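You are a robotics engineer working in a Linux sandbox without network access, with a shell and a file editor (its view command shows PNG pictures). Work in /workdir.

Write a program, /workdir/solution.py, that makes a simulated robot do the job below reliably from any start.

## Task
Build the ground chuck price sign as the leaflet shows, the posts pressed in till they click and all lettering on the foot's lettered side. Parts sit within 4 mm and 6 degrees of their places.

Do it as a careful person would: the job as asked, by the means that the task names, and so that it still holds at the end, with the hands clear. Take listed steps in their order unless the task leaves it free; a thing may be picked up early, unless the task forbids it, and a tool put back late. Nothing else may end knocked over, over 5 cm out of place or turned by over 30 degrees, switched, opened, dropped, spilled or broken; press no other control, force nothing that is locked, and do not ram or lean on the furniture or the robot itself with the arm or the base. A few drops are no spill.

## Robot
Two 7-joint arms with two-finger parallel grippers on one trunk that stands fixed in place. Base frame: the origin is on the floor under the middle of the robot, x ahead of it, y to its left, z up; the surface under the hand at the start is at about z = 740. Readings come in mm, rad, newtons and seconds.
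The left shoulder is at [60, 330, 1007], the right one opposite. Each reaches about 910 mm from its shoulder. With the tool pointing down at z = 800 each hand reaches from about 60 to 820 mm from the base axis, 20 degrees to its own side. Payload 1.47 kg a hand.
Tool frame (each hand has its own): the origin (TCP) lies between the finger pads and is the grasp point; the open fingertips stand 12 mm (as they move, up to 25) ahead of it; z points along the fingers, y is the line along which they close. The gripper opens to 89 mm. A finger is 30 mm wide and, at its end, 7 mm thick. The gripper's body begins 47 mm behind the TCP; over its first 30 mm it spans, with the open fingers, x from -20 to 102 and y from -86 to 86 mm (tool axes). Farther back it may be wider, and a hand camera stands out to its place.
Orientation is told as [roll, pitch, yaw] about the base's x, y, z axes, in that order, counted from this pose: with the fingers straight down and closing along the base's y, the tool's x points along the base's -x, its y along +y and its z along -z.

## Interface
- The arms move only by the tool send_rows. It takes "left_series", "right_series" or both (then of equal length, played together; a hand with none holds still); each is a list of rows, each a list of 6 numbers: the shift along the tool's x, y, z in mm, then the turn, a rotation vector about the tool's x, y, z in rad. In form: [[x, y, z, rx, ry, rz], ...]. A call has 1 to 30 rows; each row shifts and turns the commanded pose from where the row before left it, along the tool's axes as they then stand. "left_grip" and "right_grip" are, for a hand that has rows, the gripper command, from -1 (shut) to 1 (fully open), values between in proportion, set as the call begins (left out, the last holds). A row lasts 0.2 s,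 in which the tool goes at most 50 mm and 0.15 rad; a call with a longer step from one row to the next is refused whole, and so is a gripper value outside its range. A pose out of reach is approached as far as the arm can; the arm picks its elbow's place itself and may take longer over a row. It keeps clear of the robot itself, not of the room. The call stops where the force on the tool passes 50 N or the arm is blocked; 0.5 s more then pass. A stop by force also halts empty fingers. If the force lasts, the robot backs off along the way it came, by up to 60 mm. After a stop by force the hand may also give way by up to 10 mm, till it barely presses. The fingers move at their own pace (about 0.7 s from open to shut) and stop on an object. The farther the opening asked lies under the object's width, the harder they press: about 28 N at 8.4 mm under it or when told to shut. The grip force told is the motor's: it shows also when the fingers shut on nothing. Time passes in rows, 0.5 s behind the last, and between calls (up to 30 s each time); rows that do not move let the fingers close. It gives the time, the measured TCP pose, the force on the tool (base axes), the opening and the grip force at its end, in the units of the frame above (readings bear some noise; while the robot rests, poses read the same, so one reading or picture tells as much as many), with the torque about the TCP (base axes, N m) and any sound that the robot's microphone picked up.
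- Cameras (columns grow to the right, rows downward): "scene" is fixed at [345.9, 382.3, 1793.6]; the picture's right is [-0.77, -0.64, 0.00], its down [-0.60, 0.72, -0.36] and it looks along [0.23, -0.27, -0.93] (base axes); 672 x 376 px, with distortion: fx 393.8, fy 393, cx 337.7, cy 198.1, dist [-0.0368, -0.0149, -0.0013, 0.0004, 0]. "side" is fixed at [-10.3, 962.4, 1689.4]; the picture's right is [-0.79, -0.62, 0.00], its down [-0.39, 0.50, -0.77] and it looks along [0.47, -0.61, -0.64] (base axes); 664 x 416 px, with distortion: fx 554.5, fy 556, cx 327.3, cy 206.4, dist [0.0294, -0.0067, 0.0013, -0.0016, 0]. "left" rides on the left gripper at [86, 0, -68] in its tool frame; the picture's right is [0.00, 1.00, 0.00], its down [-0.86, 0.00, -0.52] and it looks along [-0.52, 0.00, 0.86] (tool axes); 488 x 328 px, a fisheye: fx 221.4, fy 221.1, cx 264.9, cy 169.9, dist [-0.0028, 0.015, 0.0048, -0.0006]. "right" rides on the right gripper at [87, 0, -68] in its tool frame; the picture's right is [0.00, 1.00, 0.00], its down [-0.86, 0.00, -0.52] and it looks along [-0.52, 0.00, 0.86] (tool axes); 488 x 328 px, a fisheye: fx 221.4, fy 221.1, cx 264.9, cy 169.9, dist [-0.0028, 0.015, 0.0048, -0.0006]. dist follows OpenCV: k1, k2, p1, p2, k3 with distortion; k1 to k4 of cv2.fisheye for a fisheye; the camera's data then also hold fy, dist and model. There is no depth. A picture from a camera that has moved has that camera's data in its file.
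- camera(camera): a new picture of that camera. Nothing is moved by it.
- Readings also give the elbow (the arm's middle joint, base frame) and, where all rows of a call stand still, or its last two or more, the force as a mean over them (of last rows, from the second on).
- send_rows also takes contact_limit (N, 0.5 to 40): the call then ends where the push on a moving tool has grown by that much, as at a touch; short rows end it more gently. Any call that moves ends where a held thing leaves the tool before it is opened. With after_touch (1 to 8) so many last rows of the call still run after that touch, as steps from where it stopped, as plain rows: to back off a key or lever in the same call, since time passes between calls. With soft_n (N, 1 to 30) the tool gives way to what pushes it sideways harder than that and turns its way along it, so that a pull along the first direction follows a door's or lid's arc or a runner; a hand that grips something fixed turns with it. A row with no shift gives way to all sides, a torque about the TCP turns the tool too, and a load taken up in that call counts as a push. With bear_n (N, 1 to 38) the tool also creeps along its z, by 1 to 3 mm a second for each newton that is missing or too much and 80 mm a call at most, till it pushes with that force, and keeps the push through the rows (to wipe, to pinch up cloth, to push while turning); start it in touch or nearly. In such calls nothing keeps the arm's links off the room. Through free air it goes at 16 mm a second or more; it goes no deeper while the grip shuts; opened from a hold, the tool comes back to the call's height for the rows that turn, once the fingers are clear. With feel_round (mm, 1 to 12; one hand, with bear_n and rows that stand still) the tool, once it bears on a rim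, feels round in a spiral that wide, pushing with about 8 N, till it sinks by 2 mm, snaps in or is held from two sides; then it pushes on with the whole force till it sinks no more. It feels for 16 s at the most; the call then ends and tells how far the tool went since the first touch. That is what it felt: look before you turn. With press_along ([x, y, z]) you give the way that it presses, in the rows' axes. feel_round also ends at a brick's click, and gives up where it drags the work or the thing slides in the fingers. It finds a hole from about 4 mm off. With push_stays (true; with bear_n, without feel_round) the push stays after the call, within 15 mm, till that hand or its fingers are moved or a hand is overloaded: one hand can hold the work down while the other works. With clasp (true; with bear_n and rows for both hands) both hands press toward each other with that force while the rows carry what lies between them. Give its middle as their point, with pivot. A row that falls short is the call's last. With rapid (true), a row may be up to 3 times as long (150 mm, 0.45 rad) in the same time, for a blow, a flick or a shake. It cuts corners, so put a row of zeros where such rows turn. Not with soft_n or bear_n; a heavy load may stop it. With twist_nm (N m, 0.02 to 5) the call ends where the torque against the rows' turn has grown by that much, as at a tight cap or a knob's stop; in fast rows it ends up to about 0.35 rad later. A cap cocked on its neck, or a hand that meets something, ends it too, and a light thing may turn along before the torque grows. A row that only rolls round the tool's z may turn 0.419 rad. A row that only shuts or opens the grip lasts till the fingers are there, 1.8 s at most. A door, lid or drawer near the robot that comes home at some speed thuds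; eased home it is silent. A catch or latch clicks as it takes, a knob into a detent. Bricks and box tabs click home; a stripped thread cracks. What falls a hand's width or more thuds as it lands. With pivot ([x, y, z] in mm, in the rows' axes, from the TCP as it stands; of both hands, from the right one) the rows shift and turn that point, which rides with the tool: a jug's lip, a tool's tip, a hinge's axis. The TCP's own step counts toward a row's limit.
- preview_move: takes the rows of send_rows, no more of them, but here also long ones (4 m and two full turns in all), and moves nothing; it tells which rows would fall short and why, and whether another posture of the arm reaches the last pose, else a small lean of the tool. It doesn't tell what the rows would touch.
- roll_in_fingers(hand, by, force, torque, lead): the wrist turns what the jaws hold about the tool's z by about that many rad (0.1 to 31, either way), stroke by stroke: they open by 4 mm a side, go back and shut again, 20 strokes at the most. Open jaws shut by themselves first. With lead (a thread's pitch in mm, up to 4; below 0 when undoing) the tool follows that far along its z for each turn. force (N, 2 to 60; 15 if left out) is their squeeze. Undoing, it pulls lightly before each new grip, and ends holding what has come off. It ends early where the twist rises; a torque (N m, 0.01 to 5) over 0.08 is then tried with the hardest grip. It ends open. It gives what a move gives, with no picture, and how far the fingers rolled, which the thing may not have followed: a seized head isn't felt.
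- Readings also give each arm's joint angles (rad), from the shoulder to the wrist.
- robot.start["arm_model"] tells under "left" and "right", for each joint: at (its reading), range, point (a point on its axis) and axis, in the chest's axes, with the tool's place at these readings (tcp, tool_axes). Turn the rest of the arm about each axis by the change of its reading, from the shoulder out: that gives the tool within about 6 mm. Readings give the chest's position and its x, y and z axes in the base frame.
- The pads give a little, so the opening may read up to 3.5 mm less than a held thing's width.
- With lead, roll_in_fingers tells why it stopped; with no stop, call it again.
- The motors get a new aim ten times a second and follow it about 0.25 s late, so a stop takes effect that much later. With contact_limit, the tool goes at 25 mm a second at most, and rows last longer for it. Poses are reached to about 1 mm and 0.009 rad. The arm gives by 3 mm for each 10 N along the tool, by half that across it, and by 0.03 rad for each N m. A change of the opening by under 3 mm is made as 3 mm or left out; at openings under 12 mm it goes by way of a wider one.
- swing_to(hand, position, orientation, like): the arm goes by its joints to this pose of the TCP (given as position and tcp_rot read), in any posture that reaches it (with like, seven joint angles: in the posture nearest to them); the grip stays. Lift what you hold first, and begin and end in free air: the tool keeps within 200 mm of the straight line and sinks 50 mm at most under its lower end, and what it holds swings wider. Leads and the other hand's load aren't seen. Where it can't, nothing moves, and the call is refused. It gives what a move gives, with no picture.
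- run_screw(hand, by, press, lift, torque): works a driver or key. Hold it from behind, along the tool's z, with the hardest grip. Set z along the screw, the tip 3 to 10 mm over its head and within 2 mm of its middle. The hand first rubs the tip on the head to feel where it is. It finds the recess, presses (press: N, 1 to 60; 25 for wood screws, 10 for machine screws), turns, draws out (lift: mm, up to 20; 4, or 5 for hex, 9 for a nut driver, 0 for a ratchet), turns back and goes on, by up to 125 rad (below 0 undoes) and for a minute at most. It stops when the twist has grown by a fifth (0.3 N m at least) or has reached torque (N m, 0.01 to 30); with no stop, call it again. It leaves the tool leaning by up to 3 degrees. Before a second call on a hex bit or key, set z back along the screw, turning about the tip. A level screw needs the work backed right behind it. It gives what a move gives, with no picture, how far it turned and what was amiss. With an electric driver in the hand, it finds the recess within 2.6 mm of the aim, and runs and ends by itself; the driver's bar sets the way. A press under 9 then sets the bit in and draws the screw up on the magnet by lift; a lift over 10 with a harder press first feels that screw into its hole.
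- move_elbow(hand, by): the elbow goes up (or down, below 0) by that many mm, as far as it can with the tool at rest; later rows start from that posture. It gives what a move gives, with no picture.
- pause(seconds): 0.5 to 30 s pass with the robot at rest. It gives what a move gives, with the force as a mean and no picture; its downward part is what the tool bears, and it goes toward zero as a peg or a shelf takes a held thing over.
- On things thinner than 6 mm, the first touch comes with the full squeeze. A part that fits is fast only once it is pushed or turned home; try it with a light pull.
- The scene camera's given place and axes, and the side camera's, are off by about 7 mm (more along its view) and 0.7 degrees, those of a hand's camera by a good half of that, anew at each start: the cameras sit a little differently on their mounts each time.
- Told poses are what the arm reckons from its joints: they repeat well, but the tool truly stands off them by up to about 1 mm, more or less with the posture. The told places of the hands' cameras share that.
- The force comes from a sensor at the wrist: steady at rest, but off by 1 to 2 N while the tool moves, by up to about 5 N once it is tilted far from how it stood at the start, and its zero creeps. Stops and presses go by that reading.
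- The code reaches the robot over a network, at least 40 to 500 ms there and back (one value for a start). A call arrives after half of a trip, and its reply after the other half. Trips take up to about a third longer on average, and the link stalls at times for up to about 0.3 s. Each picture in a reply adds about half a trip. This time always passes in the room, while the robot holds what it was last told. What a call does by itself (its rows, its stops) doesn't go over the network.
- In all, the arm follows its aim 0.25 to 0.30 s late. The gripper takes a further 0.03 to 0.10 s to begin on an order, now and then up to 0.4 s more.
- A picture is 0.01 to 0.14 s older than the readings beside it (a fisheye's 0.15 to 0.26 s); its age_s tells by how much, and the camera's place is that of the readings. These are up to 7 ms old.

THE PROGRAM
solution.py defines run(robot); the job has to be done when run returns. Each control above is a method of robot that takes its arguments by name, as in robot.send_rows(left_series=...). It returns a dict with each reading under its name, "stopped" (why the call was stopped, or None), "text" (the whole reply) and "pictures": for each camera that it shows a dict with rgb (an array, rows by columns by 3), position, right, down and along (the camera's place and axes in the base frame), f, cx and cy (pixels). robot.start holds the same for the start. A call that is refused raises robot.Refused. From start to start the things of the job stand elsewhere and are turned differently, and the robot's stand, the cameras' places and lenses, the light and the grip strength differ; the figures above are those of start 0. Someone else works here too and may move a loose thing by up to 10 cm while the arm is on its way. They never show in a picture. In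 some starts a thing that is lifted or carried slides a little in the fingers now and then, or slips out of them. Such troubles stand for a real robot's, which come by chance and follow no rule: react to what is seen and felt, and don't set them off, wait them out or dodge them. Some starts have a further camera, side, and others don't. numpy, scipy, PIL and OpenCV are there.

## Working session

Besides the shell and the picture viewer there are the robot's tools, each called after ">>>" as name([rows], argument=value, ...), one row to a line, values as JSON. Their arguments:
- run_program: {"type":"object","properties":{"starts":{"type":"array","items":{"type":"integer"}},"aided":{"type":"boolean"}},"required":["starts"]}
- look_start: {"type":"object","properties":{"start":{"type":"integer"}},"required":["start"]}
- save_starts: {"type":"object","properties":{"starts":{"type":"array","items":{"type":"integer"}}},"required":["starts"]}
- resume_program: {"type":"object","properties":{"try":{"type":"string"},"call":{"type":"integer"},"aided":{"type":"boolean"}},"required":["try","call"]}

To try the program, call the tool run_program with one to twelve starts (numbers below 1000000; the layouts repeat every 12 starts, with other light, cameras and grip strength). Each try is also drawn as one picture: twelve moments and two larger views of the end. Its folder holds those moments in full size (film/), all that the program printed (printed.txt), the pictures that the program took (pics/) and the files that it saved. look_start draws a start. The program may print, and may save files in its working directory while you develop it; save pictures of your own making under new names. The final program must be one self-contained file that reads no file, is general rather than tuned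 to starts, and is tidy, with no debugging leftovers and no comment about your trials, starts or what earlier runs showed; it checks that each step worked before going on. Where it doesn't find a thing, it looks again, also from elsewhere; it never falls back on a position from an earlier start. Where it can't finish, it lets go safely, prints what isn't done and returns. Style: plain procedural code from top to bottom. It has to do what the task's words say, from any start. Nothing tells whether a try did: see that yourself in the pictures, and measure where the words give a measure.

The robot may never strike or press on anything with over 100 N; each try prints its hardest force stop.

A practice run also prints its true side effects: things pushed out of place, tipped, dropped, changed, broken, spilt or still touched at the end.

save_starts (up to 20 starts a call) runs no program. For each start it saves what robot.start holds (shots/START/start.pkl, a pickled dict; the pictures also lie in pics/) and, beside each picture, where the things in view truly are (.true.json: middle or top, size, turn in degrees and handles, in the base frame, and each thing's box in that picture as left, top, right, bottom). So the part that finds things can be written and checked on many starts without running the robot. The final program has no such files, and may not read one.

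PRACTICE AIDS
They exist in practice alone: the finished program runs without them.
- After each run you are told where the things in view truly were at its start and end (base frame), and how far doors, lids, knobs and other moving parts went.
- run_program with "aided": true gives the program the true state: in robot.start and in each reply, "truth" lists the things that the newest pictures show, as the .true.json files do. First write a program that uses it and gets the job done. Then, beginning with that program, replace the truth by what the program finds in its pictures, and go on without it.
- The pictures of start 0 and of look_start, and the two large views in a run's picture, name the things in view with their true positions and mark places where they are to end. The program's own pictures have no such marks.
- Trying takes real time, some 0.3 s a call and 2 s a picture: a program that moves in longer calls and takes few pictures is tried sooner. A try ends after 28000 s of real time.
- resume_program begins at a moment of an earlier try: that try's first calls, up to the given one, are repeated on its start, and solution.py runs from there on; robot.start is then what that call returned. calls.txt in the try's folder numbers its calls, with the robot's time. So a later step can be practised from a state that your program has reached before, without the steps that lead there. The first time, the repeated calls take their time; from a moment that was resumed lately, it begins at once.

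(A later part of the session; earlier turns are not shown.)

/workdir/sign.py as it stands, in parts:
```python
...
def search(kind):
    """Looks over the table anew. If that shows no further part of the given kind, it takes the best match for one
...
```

```bash
cd /workdir && cat lgs; W=150 ./lgs 020_start55 '.' 120 | sed -n 1,90p
```

```text
#!/bin/bash
# summary log with line numbers: lgs run regex-from count
./lg $1 | cat -n | sed -E 's/^ +//; s/\t/ /' | grep -v -E "^[0-9]+ +(@ view|#)|truth sign foot|measure_sign|< watch|< (put_in|pick_up|show|hand_over|lay_down|examine|check_seat|press_home) None" | sed -E 's/ cpu[0-9.]+//; s/([0-9]{3})\.[0-9]*/\1/g' | awk -v r="$2" '$0~r{p=1} p' | head -${3:-40} | cut -c1-${W:-150}
1 > first_look
57  < take_stock {}
58  stock foot:0.81 leaflet:0.52 panel:0.79 panel holder:0.81 spare panel:0.90 panel holder:0.91 flag:0.78 flag holder:0.80 tile:0.80 tile:0.76 tile:0
59 < first_look None
60 > examine <foot [607 -0.8 758] q0.81>
69  < settle 0.74 <foot [608 -0.6 758] q0.74>
70  ink foot [None, None] None
73  ink foot ['0.545 d0.97 s1.00', None] foot
78 > examine <post [825 -240 828] q0.50>
83  < settle 0.47 <post [825 -240 828] q0.47>
85  truth grooved post est-true [-0.98 -0.78 0.48] yaw -108 tilt 0 est yaw 72.4 tilt 0.2
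86 < plan_pick {cost=1.61 hand=right width=24.00 spare=14.00} <post [825 -240 828] q0.47>
87 > pick_up <post [825 -240 828] q0.47> {cost=1.61 hand=right width=24.00 spare=14.00}
96 > put_in right {cost=0.12 spare=14.00}
107  < measure_held 0.69
108  truth grooved post est-true [0.66 -0.71 -1.39] yaw -91.0 tilt 0 est yaw 89.7 tilt 0.4
111  INJECT drop post [609, 113, 951]
112 < put_in SETBACK the post slipped out of the right hand
113 > check_seat
118  seat? post False q0.19 [-0.22 -0.34 0.07 -0.44 0.07 0.45]
131  seat? post False q0.29 [-0.09 0.33 0.08 0.27 0.1 -1.06]
132 < check_seat SETBACK the post is not in its seat
185  < take_stock {}
186  stock foot:0.56 leaflet:0.52 panel:0.79 panel holder:0.81 spare panel:0.90 panel holder:0.91 flag:0.78 flag holder:0.80 tile:0.80 tile:0.76 tile:
187 > examine <post [439 -19.78 943] q0.32>
196  < settle 0.15 <post [439 -19.78 943] q0.32>
199  < settle 0.10 <post [439 -19.78 943] q0.32>
200 < examine SETBACK the post is not where it was
256  < take_stock {}
257  stock foot:0.56 leaflet:0.52 panel:0.79 panel holder:0.81 spare panel:0.90 panel holder:0.91 flag:0.78 flag holder:0.80 tile:0.80 tile:0.76 tile:
258 > examine <post [568 37.64 813] q0.39>
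267  < settle 0.15 <post [568 37.64 813] q0.39>
270  < settle 0.11 <post [568 37.64 813] q0.39>
271 < examine SETBACK the post is not where it was
329  < take_stock {}
330  stock foot:0.56 leaflet:0.52 panel:0.79 panel holder:0.81 spare panel:0.90 panel holder:0.91 flag:0.78 flag holder:0.80 tile:0.80 tile:0.76 tile:
331 > examine <post [285 -633 806] q0.33>
339  < settle 0.02 <post [285 -633 806] q0.33>
343  < settle 0.04 <post [285 -633 806] q0.33>
344 < examine SETBACK the post is not where it was
399  < take_stock {}
400  stock foot:0.56 leaflet:0.52 panel:0.79 panel holder:0.81 spare panel:0.90 panel holder:0.91 flag:0.78 flag holder:0.80 tile:0.80 tile:0.76 tile:
401 > examine <post [571 60.13 766] q0.54>
410  < settle 0.23 <post [571 60.13 766] q0.54>
413  < settle 0.24 <post [571 60.13 766] q0.54>
414 < examine SETBACK the post is not where it was
472  < take_stock {}
473  stock foot:0.56 leaflet:0.52 panel:0.79 panel holder:0.81 spare panel:0.90 panel holder:0.91 flag:0.78 flag holder:0.80 tile:0.80 tile:0.76 tile:
474 > examine <post [843 -184 828] q0.46>
483  < settle 0.50 <post [842 -183 828] q0.50>
485  truth grooved post est-true [-1.35 -0.49 0.46] yaw -108 tilt 0 est yaw 73.1 tilt 0.1
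486 < plan_pick {cost=1.57 hand=right width=24.00 spare=14.00} <post [842 -183 828] q0.50>
487 > pick_up <post [842 -183 828] q0.50> {cost=1.57 hand=right width=24.00 spare=14.00}
496 > put_in right {cost=0.14 spare=14.00}
507  < measure_held 0.71
508  truth grooved post est-true [1.65 -0.31 -0.86] yaw -91.0 tilt 0 est yaw 89.8 tilt 0.5
515  < measure_held 0.70
516  truth grooved post est-true [1.19 -0.61 -0.72] yaw -90.0 tilt 0 est yaw 89.9 tilt 0.2
522 > check_seat
526  seat? post True q0.76 [-0.19 -0.51 -0.9 0.08 0.11 -0.88]
528 > press_home <post [608 113 834] q0.50>
542 > examine <post [818 -328 753] q0.68>
548  < settle 0.75 <post [815 -325 755] q0.75>
550  truth grooved post est-true [207 -440 -79.98] yaw -90.0 tilt 0 est yaw 161 tilt 91.4
551 < plan_pick None <post [815 -325 755] q0.75>
552 > drag <post [815 -325 755] q0.75>
553 < drag SETBACK no hand can reach the post
556 > examine <post [815 -325 755] q0.75>
567  < settle 0.78 <post [815 -325 755] q0.78>
569  truth grooved post est-true [207 -440 -79.76] yaw -90.0 tilt 0 est yaw -18.3 tilt 88.6
570 < plan_pick None <post [815 -325 755] q0.78>
571 > drag <post [815 -325 755] q0.78>
572 < drag SETBACK no hand can reach the post
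575 > examine <post [815 -325 755] q0.78>
586  < settle 0.84 <post [815 -325 755] q0.84>
588  truth grooved post est-true [207 -440 -79.54] yaw -90.0 tilt 0 est yaw -18.3 tilt 89.0
589 < plan_pick None <post [815 -325 755] q0.84>
590 > drag <post [815 -325 755] q0.84>
591 < drag SETBACK no hand can reach the post
594 > examine <post [815 -325 755] q0.84>
605  < settle 0.79 <post [815 -325 755] q0.79>
607  truth grooved post est-true [207 -440 -79.17] yaw -90.0 tilt 0 est yaw -18.1 tilt 89.5
608 < plan_pick None <post [815 -325 755] q0.79>
609 > drag <post [815 -325 755] q0.79>
610 < drag SETBACK no hand can reach the post
613 > examine <post [815 -325 755] q0.79>
624  < settle 0.77 <post [815 -324 755] q0.77>
626  truth grooved post est-true [207 -439 -79.51] yaw -90.0 tilt 0 est yaw -18.0 tilt 89.6
627 < plan_pick None <post [815 -324 755] q0.77>
628 > drag <post [815 -324 755] q0.77>
```

```bash
cd /workdir && cat src/f_planning.py
```

```text
# ---------------------------------------------------------------- choosing grips and viewpoints

SPARE_GAP = 14.0  # how much wider than a part the fingers open round it
RISE = 70.0  # how far over a resting part a hand stops to look, and how far it lifts it
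# Ways to come at a part: spare opening, skew, room left round the hand, and what that costs.
APPROACHES = ((SPARE_GAP, 0, 1, 0), (7, 0, 1, 0.6), (12, 0.14, 0.5, 3.5), (12, -0.14, 0.5, 3.5), (7, 0, -1, 4.5))
MEETING = np.array([400.0, 0, 960])
# Each part's height in the finished sign, and how far it goes down in touch with its neighbours to get there.
SEATS = {'post': (14, 22), 'rail': (36, 139), 'tile': (46, 12), 'panel': (110, 65), 'bar': (163, 12), 'flag': (182, 11)}


def list_grips(kind):
    """All sensible grips on a kind of part: tool poses in the part's frame, widths and costs."""
    pad = np.array(list(product(np.arange(-14, 15, 2.0), [0], np.arange(-37, 0, 2.0))))
    solid, grips = SHAPES[kind], []
    for block, axes in GRIP_BLOCKS[kind]:
        for axis, turn, sign, tilt in product(axes, (1, 2), (-1, 1), np.radians([0, 10, -10, 20, -20, 32, -32, 45, -45, 58, -58])):
            closing, inward = np.eye(3)[axis], sign * np.eye(3)[(axis + turn) % 3]
            along = np.cross(closing, inward)
            width, depth, length = 2 * abs(np.array([closing, inward, along])) @ block[4, :3]
            tilted = axes_pose((0, 0, 0), along, closing, inward) @ pose(turn=tilt * Y)
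            points = put(tilted, pad)
            bites = [depth - 1.6] if depth < 13 else [b for b in (13, 17, 23, 32, 42) if b < depth - 1]
            offsets = np.unique(np.linspace(-1, 1, 7 if length > 100 else 5) * np.clip(length / 2 - 12, 0, 66))
            for bite, offset in product(bites, offsets):
                sunk = bite - np.cos(tilt) - 15 * abs(np.sin(tilt))
                touching = points[points @ inward + sunk + np.cos(tilt) > 0]
                tip_at = block[:3, 3] + (sunk + np.cos(tilt) - depth / 2) * inward + (offset - touching.mean(0) @ along) * along
                area = 4 * np.sum(distance_to(points + tip_at, block[None]) < 0)
                lever = abs((tip_at + touching.mean(0) - solid.middle)[0]) * (kind != 'tile')
                cost = 2.5 * max(0, 1 - area / 450) ** 2 + 0.6 * abs(tilt) + lever / 60 + 0.4 * (axis != 1)
                for side in (np.eye(4), FACING_AWAY):
                    grips.append((pose(tip_at) @ tilted @ side @ pose(-tip(width) * Z), width, cost if area > 50 else np.inf))
    T, width, cost = map(np.array, zip(*grips))
    for w in np.unique(width):
        cost[(width == w) & (clearance(placed(T, hand_boxes(w)[6:]), solid.boxes) < 3)] = np.inf
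    good = np.isfinite(cost)
    return Record(T=T[good], width=width[good], cost=cost[good])


def finger_room(width, spare=SPARE_GAP):
    """The space a hand takes while it closes on a part, or opens from it."""
    return np.concatenate([hand_boxes(min(OPEN, width + spare)), hand_boxes(width)[:2]])


def rate_grips(hand, grips, T, rise, fixed, spare=SPARE_GAP, margin=1.0):
    """Costs and postures for taking or leaving a part at pose T, straight from above, by each of the grips."""
    tools = T @ grips.T
    out = Record(cost=np.full(len(tools), np.inf), inner=np.zeros((len(tools), 7)), outer=np.zeros((len(tools), 7)))
    for width in np.unique(grips.width):
        k = np.flatnonzero((grips.width == width) & (tools[:, 2, 2] < -0.4))
        rated = postures(hand, tools[k], rise * Z, finger_room(width, spare), fixed, margin)
        out.cost[k], out.inner[k], out.outer[k] = rated.cost + grips.cost[k], rated.inner, rated.outer
    return out


def arrival(kind):
    """How far over its seat a part arrives."""
    return {'tile': 82, 'rail': 165}.get(kind, SEATS[kind][1] + 40)


def seats_of(item, x):
    """The poses that count as seated at a place along the sign, in the foot's frame."""
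    seat = pose([x, 0, SEATS[item.kind][0]])
    return [seat] if item.shape.text else [seat, seat @ FACING_AWAY]


def seating_costs(hand, item, x, grips):
    """For each grip, what it costs to seat the part with it."""
    return np.min([rate_grips(hand, grips, S.foot.T @ seat, arrival(item.kind), obstacles(item)).cost
                   for seat in seats_of(item, x)], 0)


def plan_seating(hand, x):
    """How the hand can seat the part it holds, as it holds it, or None."""
    held, options = S.held[hand], []
    grip = Record(T=held.grip[None], width=np.array([held.width]), cost=np.zeros(1))
    for seat, (spare, margin) in product(seats_of(held.item, x), ((SPARE_GAP, 1.0), (8, -1.5))):
        rated = rate_grips(hand, grip, S.foot.T @ seat, arrival(held.item.kind), obstacles(), spare, margin)
        options.append(Record(cost=rated.cost[0] + 2 * (margin < 0) + effort(hand, rated.outer[0]), seat=seat, spare=spare,
                              grip=held.grip, inner=rated.inner[0], outer=rated.outer[0]))
    return min((o for o in options if np.isfinite(o.cost)), key=lambda o: o.cost, default=None)


def some_of(grips, k):
    return Record(T=grips.T[k], width=grips.width[k], cost=grips.cost[k])


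def cheapest(cost, most):
    k = np.argsort(cost)[:most]
    return k[np.isfinite(cost[k])]


def room_for_two(grip, width, others):
    """How clear a second hand, at each of the other grips, keeps of a hand at this grip while one comes and one goes."""
    def swept(T, w):
        return np.concatenate([placed(T @ pose(-back * Z), finger_room(w)) for back in (0, 35)], -3)
    room = np.zeros(len(others.T))
    for w in np.unique(others.width):
        room[others.width == w] = clearance(swept(others.T[others.width == w], w), swept(grip, width), 12)
    return room


def handover_costs(grip, width, takers, taker_costs):
    room = room_for_two(grip, width, takers)
    return np.where(room > 3.5, taker_costs + 1.5 * (1 - room / 12) ** 2, np.inf)


def round_about(item):
    """What a hand has to keep off at a part. Each bump on the way to it makes the other things count as larger."""
    fixed = obstacles(item)
    fixed[len(ROOM):, 4, 3] += 2 * min(item.bumps, 3)
    return fixed


def can_pick(item, T, fixed):
    return any(np.isfinite(rate_grips(hand, S.grips[item.kind], T, RISE, fixed, 10).cost).any() for hand in HANDS)


def rise_for(item):
    """How far a part has to go straight up to be free."""
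    in_sign = clearance(boxes_of([item]), boxes_of(S.sign[1:])) < 5
    return max(RISE, S.foot.T[2, 3] + 195 - item.T[2, 3]) if in_sign else RISE


def plan_pick(item, places):
    """The best hand and grip to pick up a part that is to go to one of these places along the sign. Seating it with
    the same grip is best, handing it over next best, and laying it down for another grip the last resort.
    Where room is short, the fingers open less, or close askew."""
    grips, options = S.grips[item.kind], []
    hides_sign = (abs(grips.T[:, 1, 1]) > 0.9) * (item.kind == 'tile' and not item.sign)
    seating = {hand: [seating_costs(hand, item, x, grips) for x in places] for hand in HANDS}
    for (spare, skew, margin, extra), hand in product(APPROACHES, HANDS):
        if any(option.cost < 7 * extra for option in options):
            break
        skewed = about_middle(item, pose(turn=skew * Z))
        picking = rate_grips(hand, grips, skewed, rise_for(item), round_about(item), spare, margin)
        own = picking.cost + effort(hand, picking.outer) + extra + 30 * hides_sign
        np.add.at(own, [k for h, k in item.tried if h == hand], 1.0)
        onward = np.minimum(np.max(seating[hand], 0), 20.0)
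        takers = [cheapest(cost, 60) for cost in seating[OTHER[hand]]]
        for k in cheapest(own, 70) if all(map(len, takers)) else ():
            if own[k] + 4 < min([(own + onward).min()] + [option.cost for option in options]):
                onward[k] = min(onward[k], 4 + max(
                    handover_costs(grips.T[k], grips.width[k], some_of(grips, t), cost[t]).min()
                    for t, cost in zip(takers, seating[OTHER[hand]])))
        options += [Record(cost=own[k] + onward[k], hand=hand, index=k, width=grips.width[k], spare=spare, skew=skew,
                           posture=picking.outer[k]) for k in cheapest(own + onward, 1)]
    return min(options, key=lambda o: o.cost, default=None)


def meeting_poses(item, count=1500):
    """Poses in all orientations for a part in the free air between the arms."""
    turns = Rotation.random(count, random_state=1).as_rotvec()
    places = MEETING + np.random.default_rng(1).uniform(-1, 1, (count, 3)) * [50, 70, 30]
    return pose(places, turns) @ pose(-item.shape.middle)


def unhandiness(hand, tools):
    """How far tools point from down, ahead and toward the other arm."""
    handy = unit(np.array([0.45, -0.7 * np.sign(S.arm[hand].points[1, 1]), -0.55]))
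    return 1 - tools[..., :3, 2] @ handy


def effort(hand, q):
    return 0.12 * norm(q - posture_now(hand), axis=-1)


def plan_handover(giver, x):
    """Where the hands meet, and the grip by which the other hand takes the part to seat it."""
    held, taker = S.held[giver], OTHER[giver]
    grips, fixed = S.grips[held.item.kind], obstacles()
    cost = seating_costs(taker, held.item, x, grips)
    k = cheapest(cost, 200)
    cost = handover_costs(held.grip, held.width, some_of(grips, k), cost[k])
    meetings = meeting_poses(held.item)
    for index in k[cheapest(cost, 6)]:
        grip, width = grips.T[index], grips.width[index]
        T = meetings[cheapest(unhandiness(giver, meetings @ held.grip) ** 2 + unhandiness(taker, meetings @ grip) ** 2, 120)]
        giving, taking = (postures(hand, T @ g, -back * (T @ g)[:, :3, 2], hand_boxes(OPEN), fixed, 35)
                          for hand, g, back in ((giver, held.grip, 60), (taker, grip, RISE)))
        for n in cheapest(giving.cost + taking.cost + effort(giver, giving.inner) + effort(taker, taking.outer), 40):
            arms = link_boxes(giver, giving.inner[[n]]), link_boxes(taker, taking.inner[[n]])
            if clearance(arms[0], arms[1][0]) > 25 and clearance(placed(T[n], held.item.shape.boxes), fixed) > 25:
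                return Record(grip=grip, width=width, giving=giving.inner[n], taking=taking.outer[n])
    return None


def viewpoints(point, facing, cone, distances):
    """Tool poses whose camera looks at a point from within a cone round a direction, with a cost for each."""
    rng = np.random.default_rng(2)
    out = unit(rng.normal(size=(8000, 3)))
    out = out[out @ facing > np.cos(cone)][:240]
    distance = rng.uniform(*distances, len(out))
    across = unit(np.cross(rng.normal(size=out.shape) * 0.45 + unit(Z + X), -out))
    tools = pose(point + distance[:, None] * out)
    tools[:, :3, :3] = np.stack([np.cross(across, -out), across, -out], -1)
    tools = tools @ pose(turn=0.36 * Y) @ pose(-MOUNT[:3, 3])
    return tools, distance / 120 + 3 * (1 - out @ facing)


def plan_view(hand, points, facing, cone, distances, extra=np.zeros((0, 5, 4)), screens=None):
    """The way to the best posture from which a hand's camera sees these points, or None."""
    tools, cost = viewpoints(points.mean(0), unit(facing), cone, distances)
    fixed = surroundings(hand)
    rated = postures(hand, tools, 0 * Z, load_boxes(hand), np.concatenate([fixed, extra]), 30)
    cost = cost + rated.cost + effort(hand, rated.inner)
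    for k in np.flatnonzero(np.isfinite(cost)):
        in_the_way = np.concatenate([fixed if screens is None else screens, placed(tools[k], load_boxes(hand))])
        hidden = blocked((tools[k] @ MOUNT)[:3, 3], points, in_the_way).mean()
        cost[k] += 6 * hidden if hidden < 0.7 else np.inf
    return next(filter(None, (find_path(hand, rated.inner[k], fixed) for k in cheapest(cost, 5))), None)
```

```bash
cd /workdir && W=140 ./lgs 020_start57 'INJECT drop post' 62
```

```text
177  INJECT drop post [608, -101, 960]
178 < put_in SETBACK the post slipped out of the right hand
179 > check_seat
184  seat? post False q0.12 [0.34 2.15 25.69 1.7 -0.78 -0.01]
201  seat? post False q0.09 [0.28 -0.33 -2.65 -0.35 -0.19 -0.08]
202 < check_seat SETBACK the post is not in its seat
258  < take_stock {}
259  stock foot:0.56 leaflet:0.52 panel:0.48 panel holder:0.69 spare panel:0.88 panel holder:0.77 flag:0.60 flag holder:0.77 tile:0.80 tile:
260 > examine <post [575 -60.73 949] q0.36>
267  < settle 0.15 <post [575 -60.73 949] q0.36>
270  < settle 0.16 <post [575 -60.73 949] q0.36>
271 < examine SETBACK the post is not where it was
327  < take_stock {}
328  stock foot:0.56 leaflet:0.52 panel:0.48 panel holder:0.69 spare panel:0.88 panel holder:0.77 flag:0.60 flag holder:0.77 tile:0.80 tile:
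329 > examine <post [595 -120 797] q0.30>
337  < settle 0.18 <post [595 -120 797] q0.30>
340  < settle 0.18 <post [595 -120 797] q0.30>
341 < examine SETBACK the post is not where it was
397  < take_stock {}
398  stock foot:0.56 leaflet:0.52 panel:0.48 panel holder:0.69 spare panel:0.88 panel holder:0.77 flag:0.60 flag holder:0.77 tile:0.80 tile:
428  < take_stock {}
429  stock foot:0.56 leaflet:0.52 panel:0.48 panel holder:0.69 spare panel:0.88 panel holder:0.77 flag:0.60 flag holder:0.77 tile:0.80 tile:
430 > examine <post [605 -186 787] q0.35>
438  < settle 0.32 <post [604 -190 787] q0.32>
441  < settle 0.83 <post [606 -189 781] q0.83>
443  truth grooved post est-true [0.1 0.04 -0.82] yaw 90.0 tilt 97 est yaw 90.8 tilt 97.1
444 < plan_pick {cost=1.63 hand=right width=18.00 spare=14.00} <post [606 -189 781] q0.83>
445 > pick_up <post [606 -189 781] q0.83> {cost=1.63 hand=right width=18.00 spare=14.00}
454 > put_in right {cost=0.48 spare=14.00}
467  < measure_held 0.79
468  truth grooved post est-true [0.95 -0.49 -1.06] yaw 90.0 tilt 0 est yaw 90.3 tilt 0.4
475  < measure_held 0.76
476  truth grooved post est-true [0.43 -0.5 -0.83] yaw 90.0 tilt 0 est yaw 90.1 tilt 0.3
482 > check_seat
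487  seat? post True q0.87 [-0.16 -0.03 -0.53 -0.03 -0.1 0.17]
489 > press_home <post [608 -114 834] q0.83>
501 < press_home SETBACK the post did not click
503 > press_home <post [608 -114 834] q0.83>
514 < press_home SETBACK the post did not click
516 > press_home <post [608 -114 834] q0.83>
533 > examine <rail [681 353 751] q0.77>
539  < settle 0.66 <rail [681 354 751] q0.66>
540  ink rail ['0.218 d0.54 s1.00', None] rail
542  truth price rail est-true [-0.38 -0.65 -0.] yaw -90.0 tilt 0 est yaw -89.2 tilt 0.0
543 < plan_pick {cost=1.17 hand=left width=18.00 spare=14.00} <rail rail [681 354 751] q0.66>
544 > pick_up <rail rail [681 354 751] q0.66> {cost=1.17 hand=left width=18.00 spare=14.00}
553 > put_in left {cost=0.50 spare=14.00}
566  < measure_held 0.39
567  truth price rail est-true [0.77 -0.48 -0.54] yaw -90.0 tilt 0 est yaw -89.7 tilt 0.2
574  < measure_held 0.49
575  truth price rail est-true [0.7 -0.3 -0.88] yaw -90.0 tilt 0 est yaw -89.7 tilt 0.1
582 > check_seat
587  seat? rail True q0.56 [0.98 -0.43 0.07 0.01 0.3 -0.28]
593 > examine <tile [419 -73.2 746] q0.75>
602  < settle 0.11 <tile [419 -73.2 746] q0.75>
605  < settle 0.13 <tile [419 -73.2 746] q0.75>
606 < examine SETBACK the tile is not where it was
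664  < take_stock {}
665  stock foot:0.64 leaflet:0.52 panel:0.48 panel holder:0.69 spare panel:0.88 panel holder:0.77 flag:0.60 flag holder:0.77 tile:0.80 tile:
666 > examine <tile [425 32.58 746] q0.80>
675  < settle 0.66 <tile [425 33.61 746] q0.66>
676  ink tile ['0.009 d0.82 s1.00', None] None
```

```bash
cd /workdir && W=140 ./lgs 020_start58 'INJECT drop rail' 100 | grep -v -E "stock|take_stock"
```

```text
321  INJECT drop rail [608, 6.7, 977]
322 < put_in SETBACK the rail slipped out of the left hand
323 > check_seat
328  seat? rail False q0.20 [-0.13 -0.28 -2.46 -0. -0.45 -0.2]
344  seat? rail False q0.22 [-0.24 -0.37 0.42 -0.01 -0.04 0.47]
345 < check_seat SETBACK the rail is not in its seat
405 > examine <rail [566 59.85 826] q0.45>
416  < settle 0.28 <rail [566 59.85 826] q0.45>
419  < settle 0.31 <rail [566 63.38 754] q0.31>
423  < settle 0.37 <rail [566 67.37 754] q0.37>
427  < settle 0.29 <rail [566 67.37 754] q0.37>
428 < examine SETBACK the rail is not where it was
484 > examine <rail [567 20.64 767] q0.35>
494  < settle 0.34 <rail [567 21.94 763] q0.34>
497  < settle 0.53 <rail [568 29.07 752] q0.53>
498  ink rail ['0.024 d0.99 s1.00', None] None
500  truth price rail est-true [-82.37 21.07 -26.82] yaw -144 tilt 18 est yaw 89.8 tilt 74.1
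501 < plan_pick None <rail [568 29.07 752] q0.53>
502 > drag <rail [568 29.07 752] q0.53>
512 < drag None <rail [491 49.98 752] q0.53>
516 > examine <rail [491 49.98 752] q0.53>
525  < settle 0.00 <rail [491 49.98 752] q0.53>
528  < settle 0.01 <rail [491 49.98 752] q0.53>
529 < examine SETBACK the rail is not where it was
618 > examine <rail [199 -188 780] q0.37>
623  < settle 0.25 <rail [199 -188 780] q0.37>
626  < settle 0.19 <rail [199 -188 780] q0.37>
627 < examine SETBACK the rail is not where it was
689 > examine <rail [567 -16.64 811] q0.34>
699  < settle 0.26 <rail [567 -16.64 811] q0.34>
702  < settle 0.25 <rail [567 -16.64 811] q0.34>
703 < examine SETBACK the rail is not where it was
763 > examine <rail [568 -32.68 764] q0.42>
770  < settle 0.35 <rail [567 -32.02 752] q0.35>
773  < settle 0.32 <rail [567 -31.87 751] q0.32>
778  < settle 0.30 <rail [567 -31.87 751] q0.32>
779 < examine SETBACK the rail is not where it was
872 > examine <rail [198 -169 780] q0.36>
877  < settle 0.24 <rail [198 -169 780] q0.36>
880  < settle 0.17 <rail [198 -169 780] q0.36>
881 < examine SETBACK the rail is not where it was
943 > examine <rail [566 59.55 825] q0.40>
954  < settle 0.35 <rail [567 62.2 756] q0.35>
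957  < settle 0.32 <rail [566 63.32 756] q0.32>
961  < settle 0.30 <rail [566 65.43 756] q0.30>
965  < settle 0.26 <rail [566 65.43 756] q0.30>
966 < examine SETBACK the rail is not where it was
1022 > examine <rail [567 21.41 766] q0.34>
1031  < settle 0.37 <rail [568 21.44 763] q0.37>
1035  < settle 0.32 <rail [568 22.89 762] q0.32>
1039  < settle 0.29 <rail [568 22.89 762] q0.32>
1040 < examine SETBACK the rail is not where it was
1096 > examine <rail [461 41.55 929] q0.36>
1104  < settle 0.11 <rail [461 41.55 929] q0.36>
1107  < settle 0.08 <rail [461 41.55 929] q0.36>
1108 < examine SETBACK the rail is not where it was
1163 > examine <rail [202 160 785] q0.33>
1172  < settle 0.21 <rail [202 160 785] q0.33>
1175  < settle 0.14 <rail [202 160 785] q0.33>
1176 < examine SETBACK the rail is not where it was
1234 > examine <rail [569 -47.24 800] q0.39>
1243  < settle 0.25 <rail [569 -47.24 800] q0.39>
1246  < settle 0.20 <rail [569 -47.24 800] q0.39>
1247 < examine SETBACK the rail is not where it was
1338 > examine <rail [198 -161 779] q0.37>
1343  < settle 0.20 <rail [198 -161 779] q0.37>
1346  < settle 0.23 <rail [198 -161 779] q0.37>
1347 < examine SETBACK the rail is not where it was
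```

```bash
cd /workdir && ./lg 020_start57 476 535 | cut -c1-190; grep -n "grooved post" runs/020_start57/log.txt | tail -5 | cut -c1-160; grep -n -i "heard" runs/020_start57/log.txt | cut -c1-220 | head
```

```text
 truth grooved post est-true [0.43 -0.5 -0.83] yaw 90.0 tilt 0 est yaw 90.1 tilt 0.3
 # 495 send_ r [608.2 -138.4 892.2] F [-0.3 3.4 -3.8] gap 18.0 n1 contact_limit=8 
 # 496 send_ r [608.4 -138.5 865.5] F [-0.8 2.5 -2.] gap 18.0 n7 contact_limit=8 stopped in row 7 (right hand): the force on the tool changed by as much as was asked; the
 # 497 send_ r [608.4 -138.5 865.5] F [-0.2 2.8 -2.2] gap 32.5 n1 
 # 498 send_ r [607.6 -138.2 926.5] F [-0.8 3. -2.3] gap 32.5 n3 
< put_in None cpu0.9
> check_seat
 @ view 108 left call 500
 @ view 109 right call 501
 < measure_sign 0.65 cpu0.0
 truth sign foot est-true [0.56 0.8 -0.] yaw -90.0 tilt 0 est yaw -89.9 tilt 0.0
 seat? post True q0.87 [-0.16 -0.03 -0.53 -0.03 -0.1 0.17]
< check_seat None cpu0.1
> press_home <post [608.8 -114.2 834.5] q0.83>
 # 502 send_ r [608.1 -138.4 926.9] F [-0.3 3. -1.9] gap 18.0 n1 
 # 503 swing r [608. -139.1 1076.1] F [-0.2 2.9 -3.5] gap 18.0 dq0.01 
 # 504 swing r [608.6 -113.8 979.3] F [-0.5 1.3 -2.1] gap 18.0 dq0.04 
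 # 505 send_ r [609.4 -114.2 978.4] F [-0.3 1.7 -2.5] gap 18.0 n1 
 # 506 send_ r [608.9 -114.2 934.9] F [-0.3 1.5 -1.9] gap 18.0 n9 contact_limit=4 
 # 507 send_ r [609.1 -114.8 874.7] F [-0.2 1.5 -1.9] gap 18.0 n10 bear_n=20 
 # 508 send_ r [611.4 -114.1 823.7] F [-1.7 1.4 11.] gap 18.0 n10 bear_n=29 
 # 509 send_ r [613.2 -112.3 801.2] F [-10.3 -1.3 36.1] gap 18.0 n10 bear_n=38 
 # 510 send_ r [613.3 -112.3 801.2] F [-10.4 -1.8 36.2] gap 18.0 n10 bear_n=38 
 # 511 send_ r [608.3 -114.7 814.9] F [-0.3 1.6 -2.4] gap 18.0 n3 
 # 512 send_ r [614.2 -111.6 841.9] F [-0.3 1.6 -1.8] gap 18.0 n1 
< press_home SETBACK the post did not click
 # 513 send_ r [612.8 -111.8 901.9] F [-0.4 1.3 -2.3] gap 18.0 n12 contact_limit=12 
> press_home <post [608.8 -114.2 834.5] q0.83>
 # 514 send_ r [612.7 -111.8 901.5] F [-0.2 1.5 -2.3] gap 18.0 n1 
 # 515 swing r [608.7 -114.6 979.3] F [-0.2 1.4 -2.2] gap 18.0 dq0.04 
 # 516 send_ r [608.7 -113. 978.9] F [-0.4 1.5 -2.5] gap 18.0 n1 
 # 517 send_ r [608.4 -115. 933.3] F [-0.5 1.5 -2.1] gap 18.0 n9 contact_limit=4 
 # 518 send_ r [608.7 -114.8 874.1] F [-0.2 1.4 -2.2] gap 18.0 n10 bear_n=20 
 # 519 send_ r [608.1 -115.1 814.4] F [-0.2 1.7 -2.] gap 18.0 n10 bear_n=29 
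 # 520 send_ r [611.3 -113.9 801.2] F [-16.1 -4.3 36.9] gap 18.0 n10 bear_n=38 
 # 521 send_ r [613.5 -112.8 801.1] F [-9.7 -2.6 36.1] gap 18.0 n10 bear_n=38 
 # 522 send_ r [608.6 -115.6 814.9] F [-0.3 1.7 -1.9] gap 18.0 n2 
 # 523 send_ r [613.6 -112.5 841.7] F [-0.1 1.5 -1.8] gap 18.0 n1 
< press_home SETBACK the post did not click
 # 524 send_ r [613.7 -112.3 900.9] F [-0.4 1.7 -2.2] gap 18.0 n12 contact_limit=12 
> press_home <post [608.8 -114.2 834.5] q0.83>
 # 525 send_ r [613.7 -112.3 901.3] F [-0.3 1.9 -2.2] gap 18.0 n1 
 # 526 swing r [609. -114.3 979.2] F [-0.2 1.7 -2.2] gap 18.0 dq0.04 
 # 527 send_ r [609.2 -114.4 979.1] F [-0.1 1.6 -2.3] gap 18.0 n1 
 # 528 send_ r [608.9 -113.9 934.1] F [0. 1.7 -2.2] gap 18.0 n9 contact_limit=4 
 # 529 send_ r [607.9 -113.7 874.5] F [-0.2 1.9 -2.2] gap 18.0 n10 bear_n=20 
 # 530 send_ r [608.2 -113.7 814.1] F [-0.2 1.6 -2.3] gap 18.0 n10 bear_n=29 
 # 531 send_ r [611.1 -112.8 801.1] F [-13. -3.9 35.6] gap 18.0 n10 bear_n=38 
 # 532 send_ r [612.5 -112.1 801.2] F [-11.3 -2.9 36.] gap 18.0 n10 bear_n=38 
 # 533 send_ r [608.6 -113.8 814.3] F [-0.4 1.6 -2.1] gap 18.0 n3 
 # 534 send_ r [612.6 -112. 842.6] F [-0.6 1.9 -1.9] gap 18.0 n1 
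< press_home None <post [608.8 -114.2 834.5] q0.83> cpu0.4
# 535 swing l [458.3 -96.6 916.2] F [0.5 -0.9 0.6] gap 88.7 dq0.01 
# 536 swing l [523.3 374.1 997.1] F [0. -0.7 0.] gap 88.7 dq0.04 
# 537 swing l [299.5 559.9 1040.] F [0.4 -0.6 0.] gap 88.7 dq0.04 
# 538 swing r [528.7 -422.1 978.5] F [-0.3 1.2 -2.2] gap 18.0 dq0.04 
# 539 swing r [299.3 -560. 1039.6] F [-0.3 1.8 -2.6] gap 18.0 dq0.01 
> examine <rail [681.38 353.86 751.] q0.77>
 # 540 swing l [664.1 347.9 877.] F [0.4 -0.4 -0.3] gap 88.7 dq0.01 
 @ view 110 left call 542
128:   truth grooved post est-true [ 0.33 -0.41 -0.97] yaw -90.0 tilt 0 est yaw 89.7 tilt 0.4
171:  truth grooved post est-true [-1.18 -0.1   0.42] yaw -84.0 tilt 0 est yaw 95.7 tilt 0.1
493:  truth grooved post est-true [ 0.1   0.04 -0.82] yaw 90.0 tilt 97 est yaw 90.8 tilt 97.1
522:   truth grooved post est-true [ 0.95 -0.49 -1.06] yaw 90.0 tilt 0 est yaw 90.3 tilt 0.4
532:   truth grooved post est-true [ 0.43 -0.5  -0.83] yaw 90.0 tilt 0 est yaw 90.1 tilt 0.3
151: # 132 send_ l [610.9 114.7 938.8] F [-8.2  4.3 28.6] gap 0.0 n10 bear_n=29  heard: snap
716: # 632 send_ r [ 300.  -560.2 1040.3] F [ 0.3  1.3 -0.7] gap 88.7 n1   heard: thud
789: # 694 swing l [416.4  40.4 965.6] F [ 1.  -0.5  0.8] gap 0.0 dq0.03 stopped (left hand): the held thing left the tool; the commanded pose is now the measured one heard: thud
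2250: # 1881 swing l [ 680.2   69.9 1009.5] F [ 0.2 -0.8 -0.5] gap 88.7 dq0.03  heard: thud
```

View /workdir/runs/020_start57/film.png

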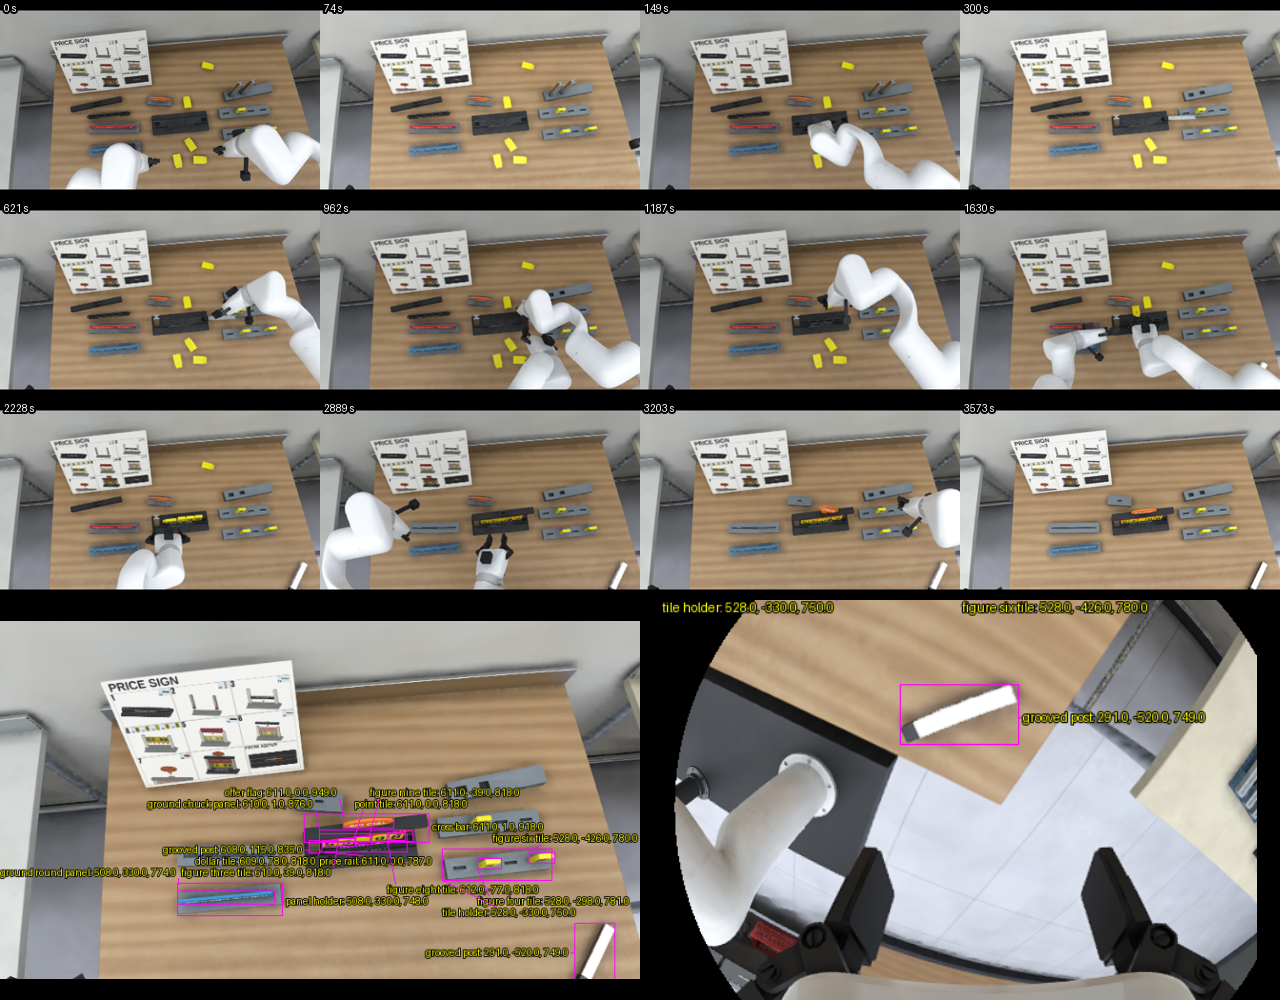

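```bash
cd /workdir
cat > tmp/slips.py <<'E'
import glob,re
for f in sorted(glob.glob('runs/0[12]*/log.txt')):
    L=open(f).read().split('\n'); last=None; ctx=''
    for i,l in enumerate(L):
        if l.startswith('> '): ctx=l.split()[1]
        if l.startswith('> pick_up'): last=i; kind=l.split()[2][1:]
        m=re.search(r'# (\d+) (\w+) (\w) \[([^\]]*)\].*left the tool',l)
        if m and not any('INJECT' in x for x in L[max(0,i-4):i+3]):
            n=sum(1 for x in L[last:i] if re.search(r'# \d+ (swing|send_)',x))
            print(f.split('/')[1],kind,ctx,m.group(2),re.sub(r'\.\d*','',m.group(4)),'calls since pick',n)
E
python tmp/slips.py; cat inject.py
```

```text
014_start2 rail pick_up send_  376 -250  805 calls since pick 8
014_start2 bar put_in swing  620   109 1052 calls since pick 6
015_start28 tile put_in swing  532   41 1055 calls since pick 26
015_start28 tile lay_down send_ 427 -81 898 calls since pick 19
016_start31 flag show swing  457 -123  945  calls since pick 9
016_start34 post put_in swing  610 -115   960 calls since pick 6
017_start38 rail pick_up send_ 676 496 804 calls since pick 6
017_start39 panel put_in swing 424 -76 958 calls since pick 18
017_start41 tile lay_down swing 457 185 831 calls since pick 6
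017_start41 tile show swing 427   26 984 calls since pick 17
019_start37 tile lay_down swing 445   3 835 calls since pick 9
019_start41 rail pick_up send_ 681 382 838 calls since pick 5
019_start41 rail pick_up send_ 672 318 834 calls since pick 6
019_start41 tile pick_up send_  414 -102  812 calls since pick 5
020_start54 tile put_in swing 460 120 977 calls since pick 26
020_start54 panel pick_up send_ 591 533 842 calls since pick 5
020_start54 bar put_in swing 663 429 973 calls since pick 6
020_start54 bar check_seat swing 663 429 973 calls since pick 7
020_start57 tile hand_over swing 416  40 965 calls since pick 11
020_start57 tile put_in swing 345 -43  840 calls since pick 9
020_start58 rail pick_up send_ 695 327 808 calls since pick 5
020_start59 post put_in swing 609 239 994 calls since pick 9
020_start59 tile hand_over swing 305 -81 888 calls since pick 14
"""dev only: drops a carried part at a chosen share of a swing"""
import os, re, json, numpy as np, sign
from sign import *
def install(W,P):
    start=re.search(r'start(\d+)',os.getcwd()).group(1)
    plan={k:list(v) for k,v in json.load(open('/workdir/inject.json')).get(start,{}).items()}
    if not plan: return
    real=P.r
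    class R:
        start=real.start; Refused=real.Refused
        def __getattr__(s,n): return getattr(real,n)
        def swing_to(s,**k):
            h=k['hand']; held=S.held[h]; p=held and plan.get(held.item.kind)
            if p:
                p[0]-=1
                if p[0]==0:
                    q=posture_now(h)+p[1]*(np.array(k['like'])-posture_now(h)); T=forward(h,q[None])[0][0]
                    try: real.swing_to(hand=h,position=T[:3,3].tolist(),orientation=Rotation.from_matrix((T@POINTING_DOWN)[:3,:3]).as_euler('xyz').tolist(),like=q.tolist())
                    except real.Refused as e: W.log('inject refused',e)
                    real.send_rows(**{h+'_series':[[0.]*6],h+'_grip':min(1,2*(held.width+12)/OPEN-1)})
                    real.pause(seconds=0.5)
                    r=real.send_rows(**{h+'_series':[[0.]*6],h+'_grip':-1.0}); N=W.N; N[0]+=3
                    W.log('INJECT drop',held.item.kind,r[h+'_position']); print('inject',held.item.kind,np.round(r[h+'_position']))
                    return {**r,'stopped':'the held thing left the tool'}
            return real.swing_to(**k)
    P.r=R()
    aim=sign.take_aim
    def take_aim(h,pl):
        held=S.held[h]
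        for key,p in plan.items():
            if key.startswith('put') and key.endswith(held.item.kind):
                p[0]-=1
                if p[0]==0:
                    d=tool_now(h)[:3,:3].T@np.array([p[1],p[2],0.])
                    real.send_rows(**{h+'_series':[[*map(float,d),0.,0.,0.]]})
                    real.send_rows(**{h+'_series':[[0.]*6],h+'_grip':min(1,2*(held.width+12)/OPEN-1)}); real.pause(seconds=0.5)
                    r=real.send_rows(**{h+'_series':[[0.]*6],h+'_grip':-1.0}); W.N[0]+=4
                    W.log('INJECT drop',held.item.kind,r[h+'_position']); print('inject',held.item.kind,np.round(r[h+'_position']))
        return aim(h,pl)
    sign.take_aim=take_aim
```

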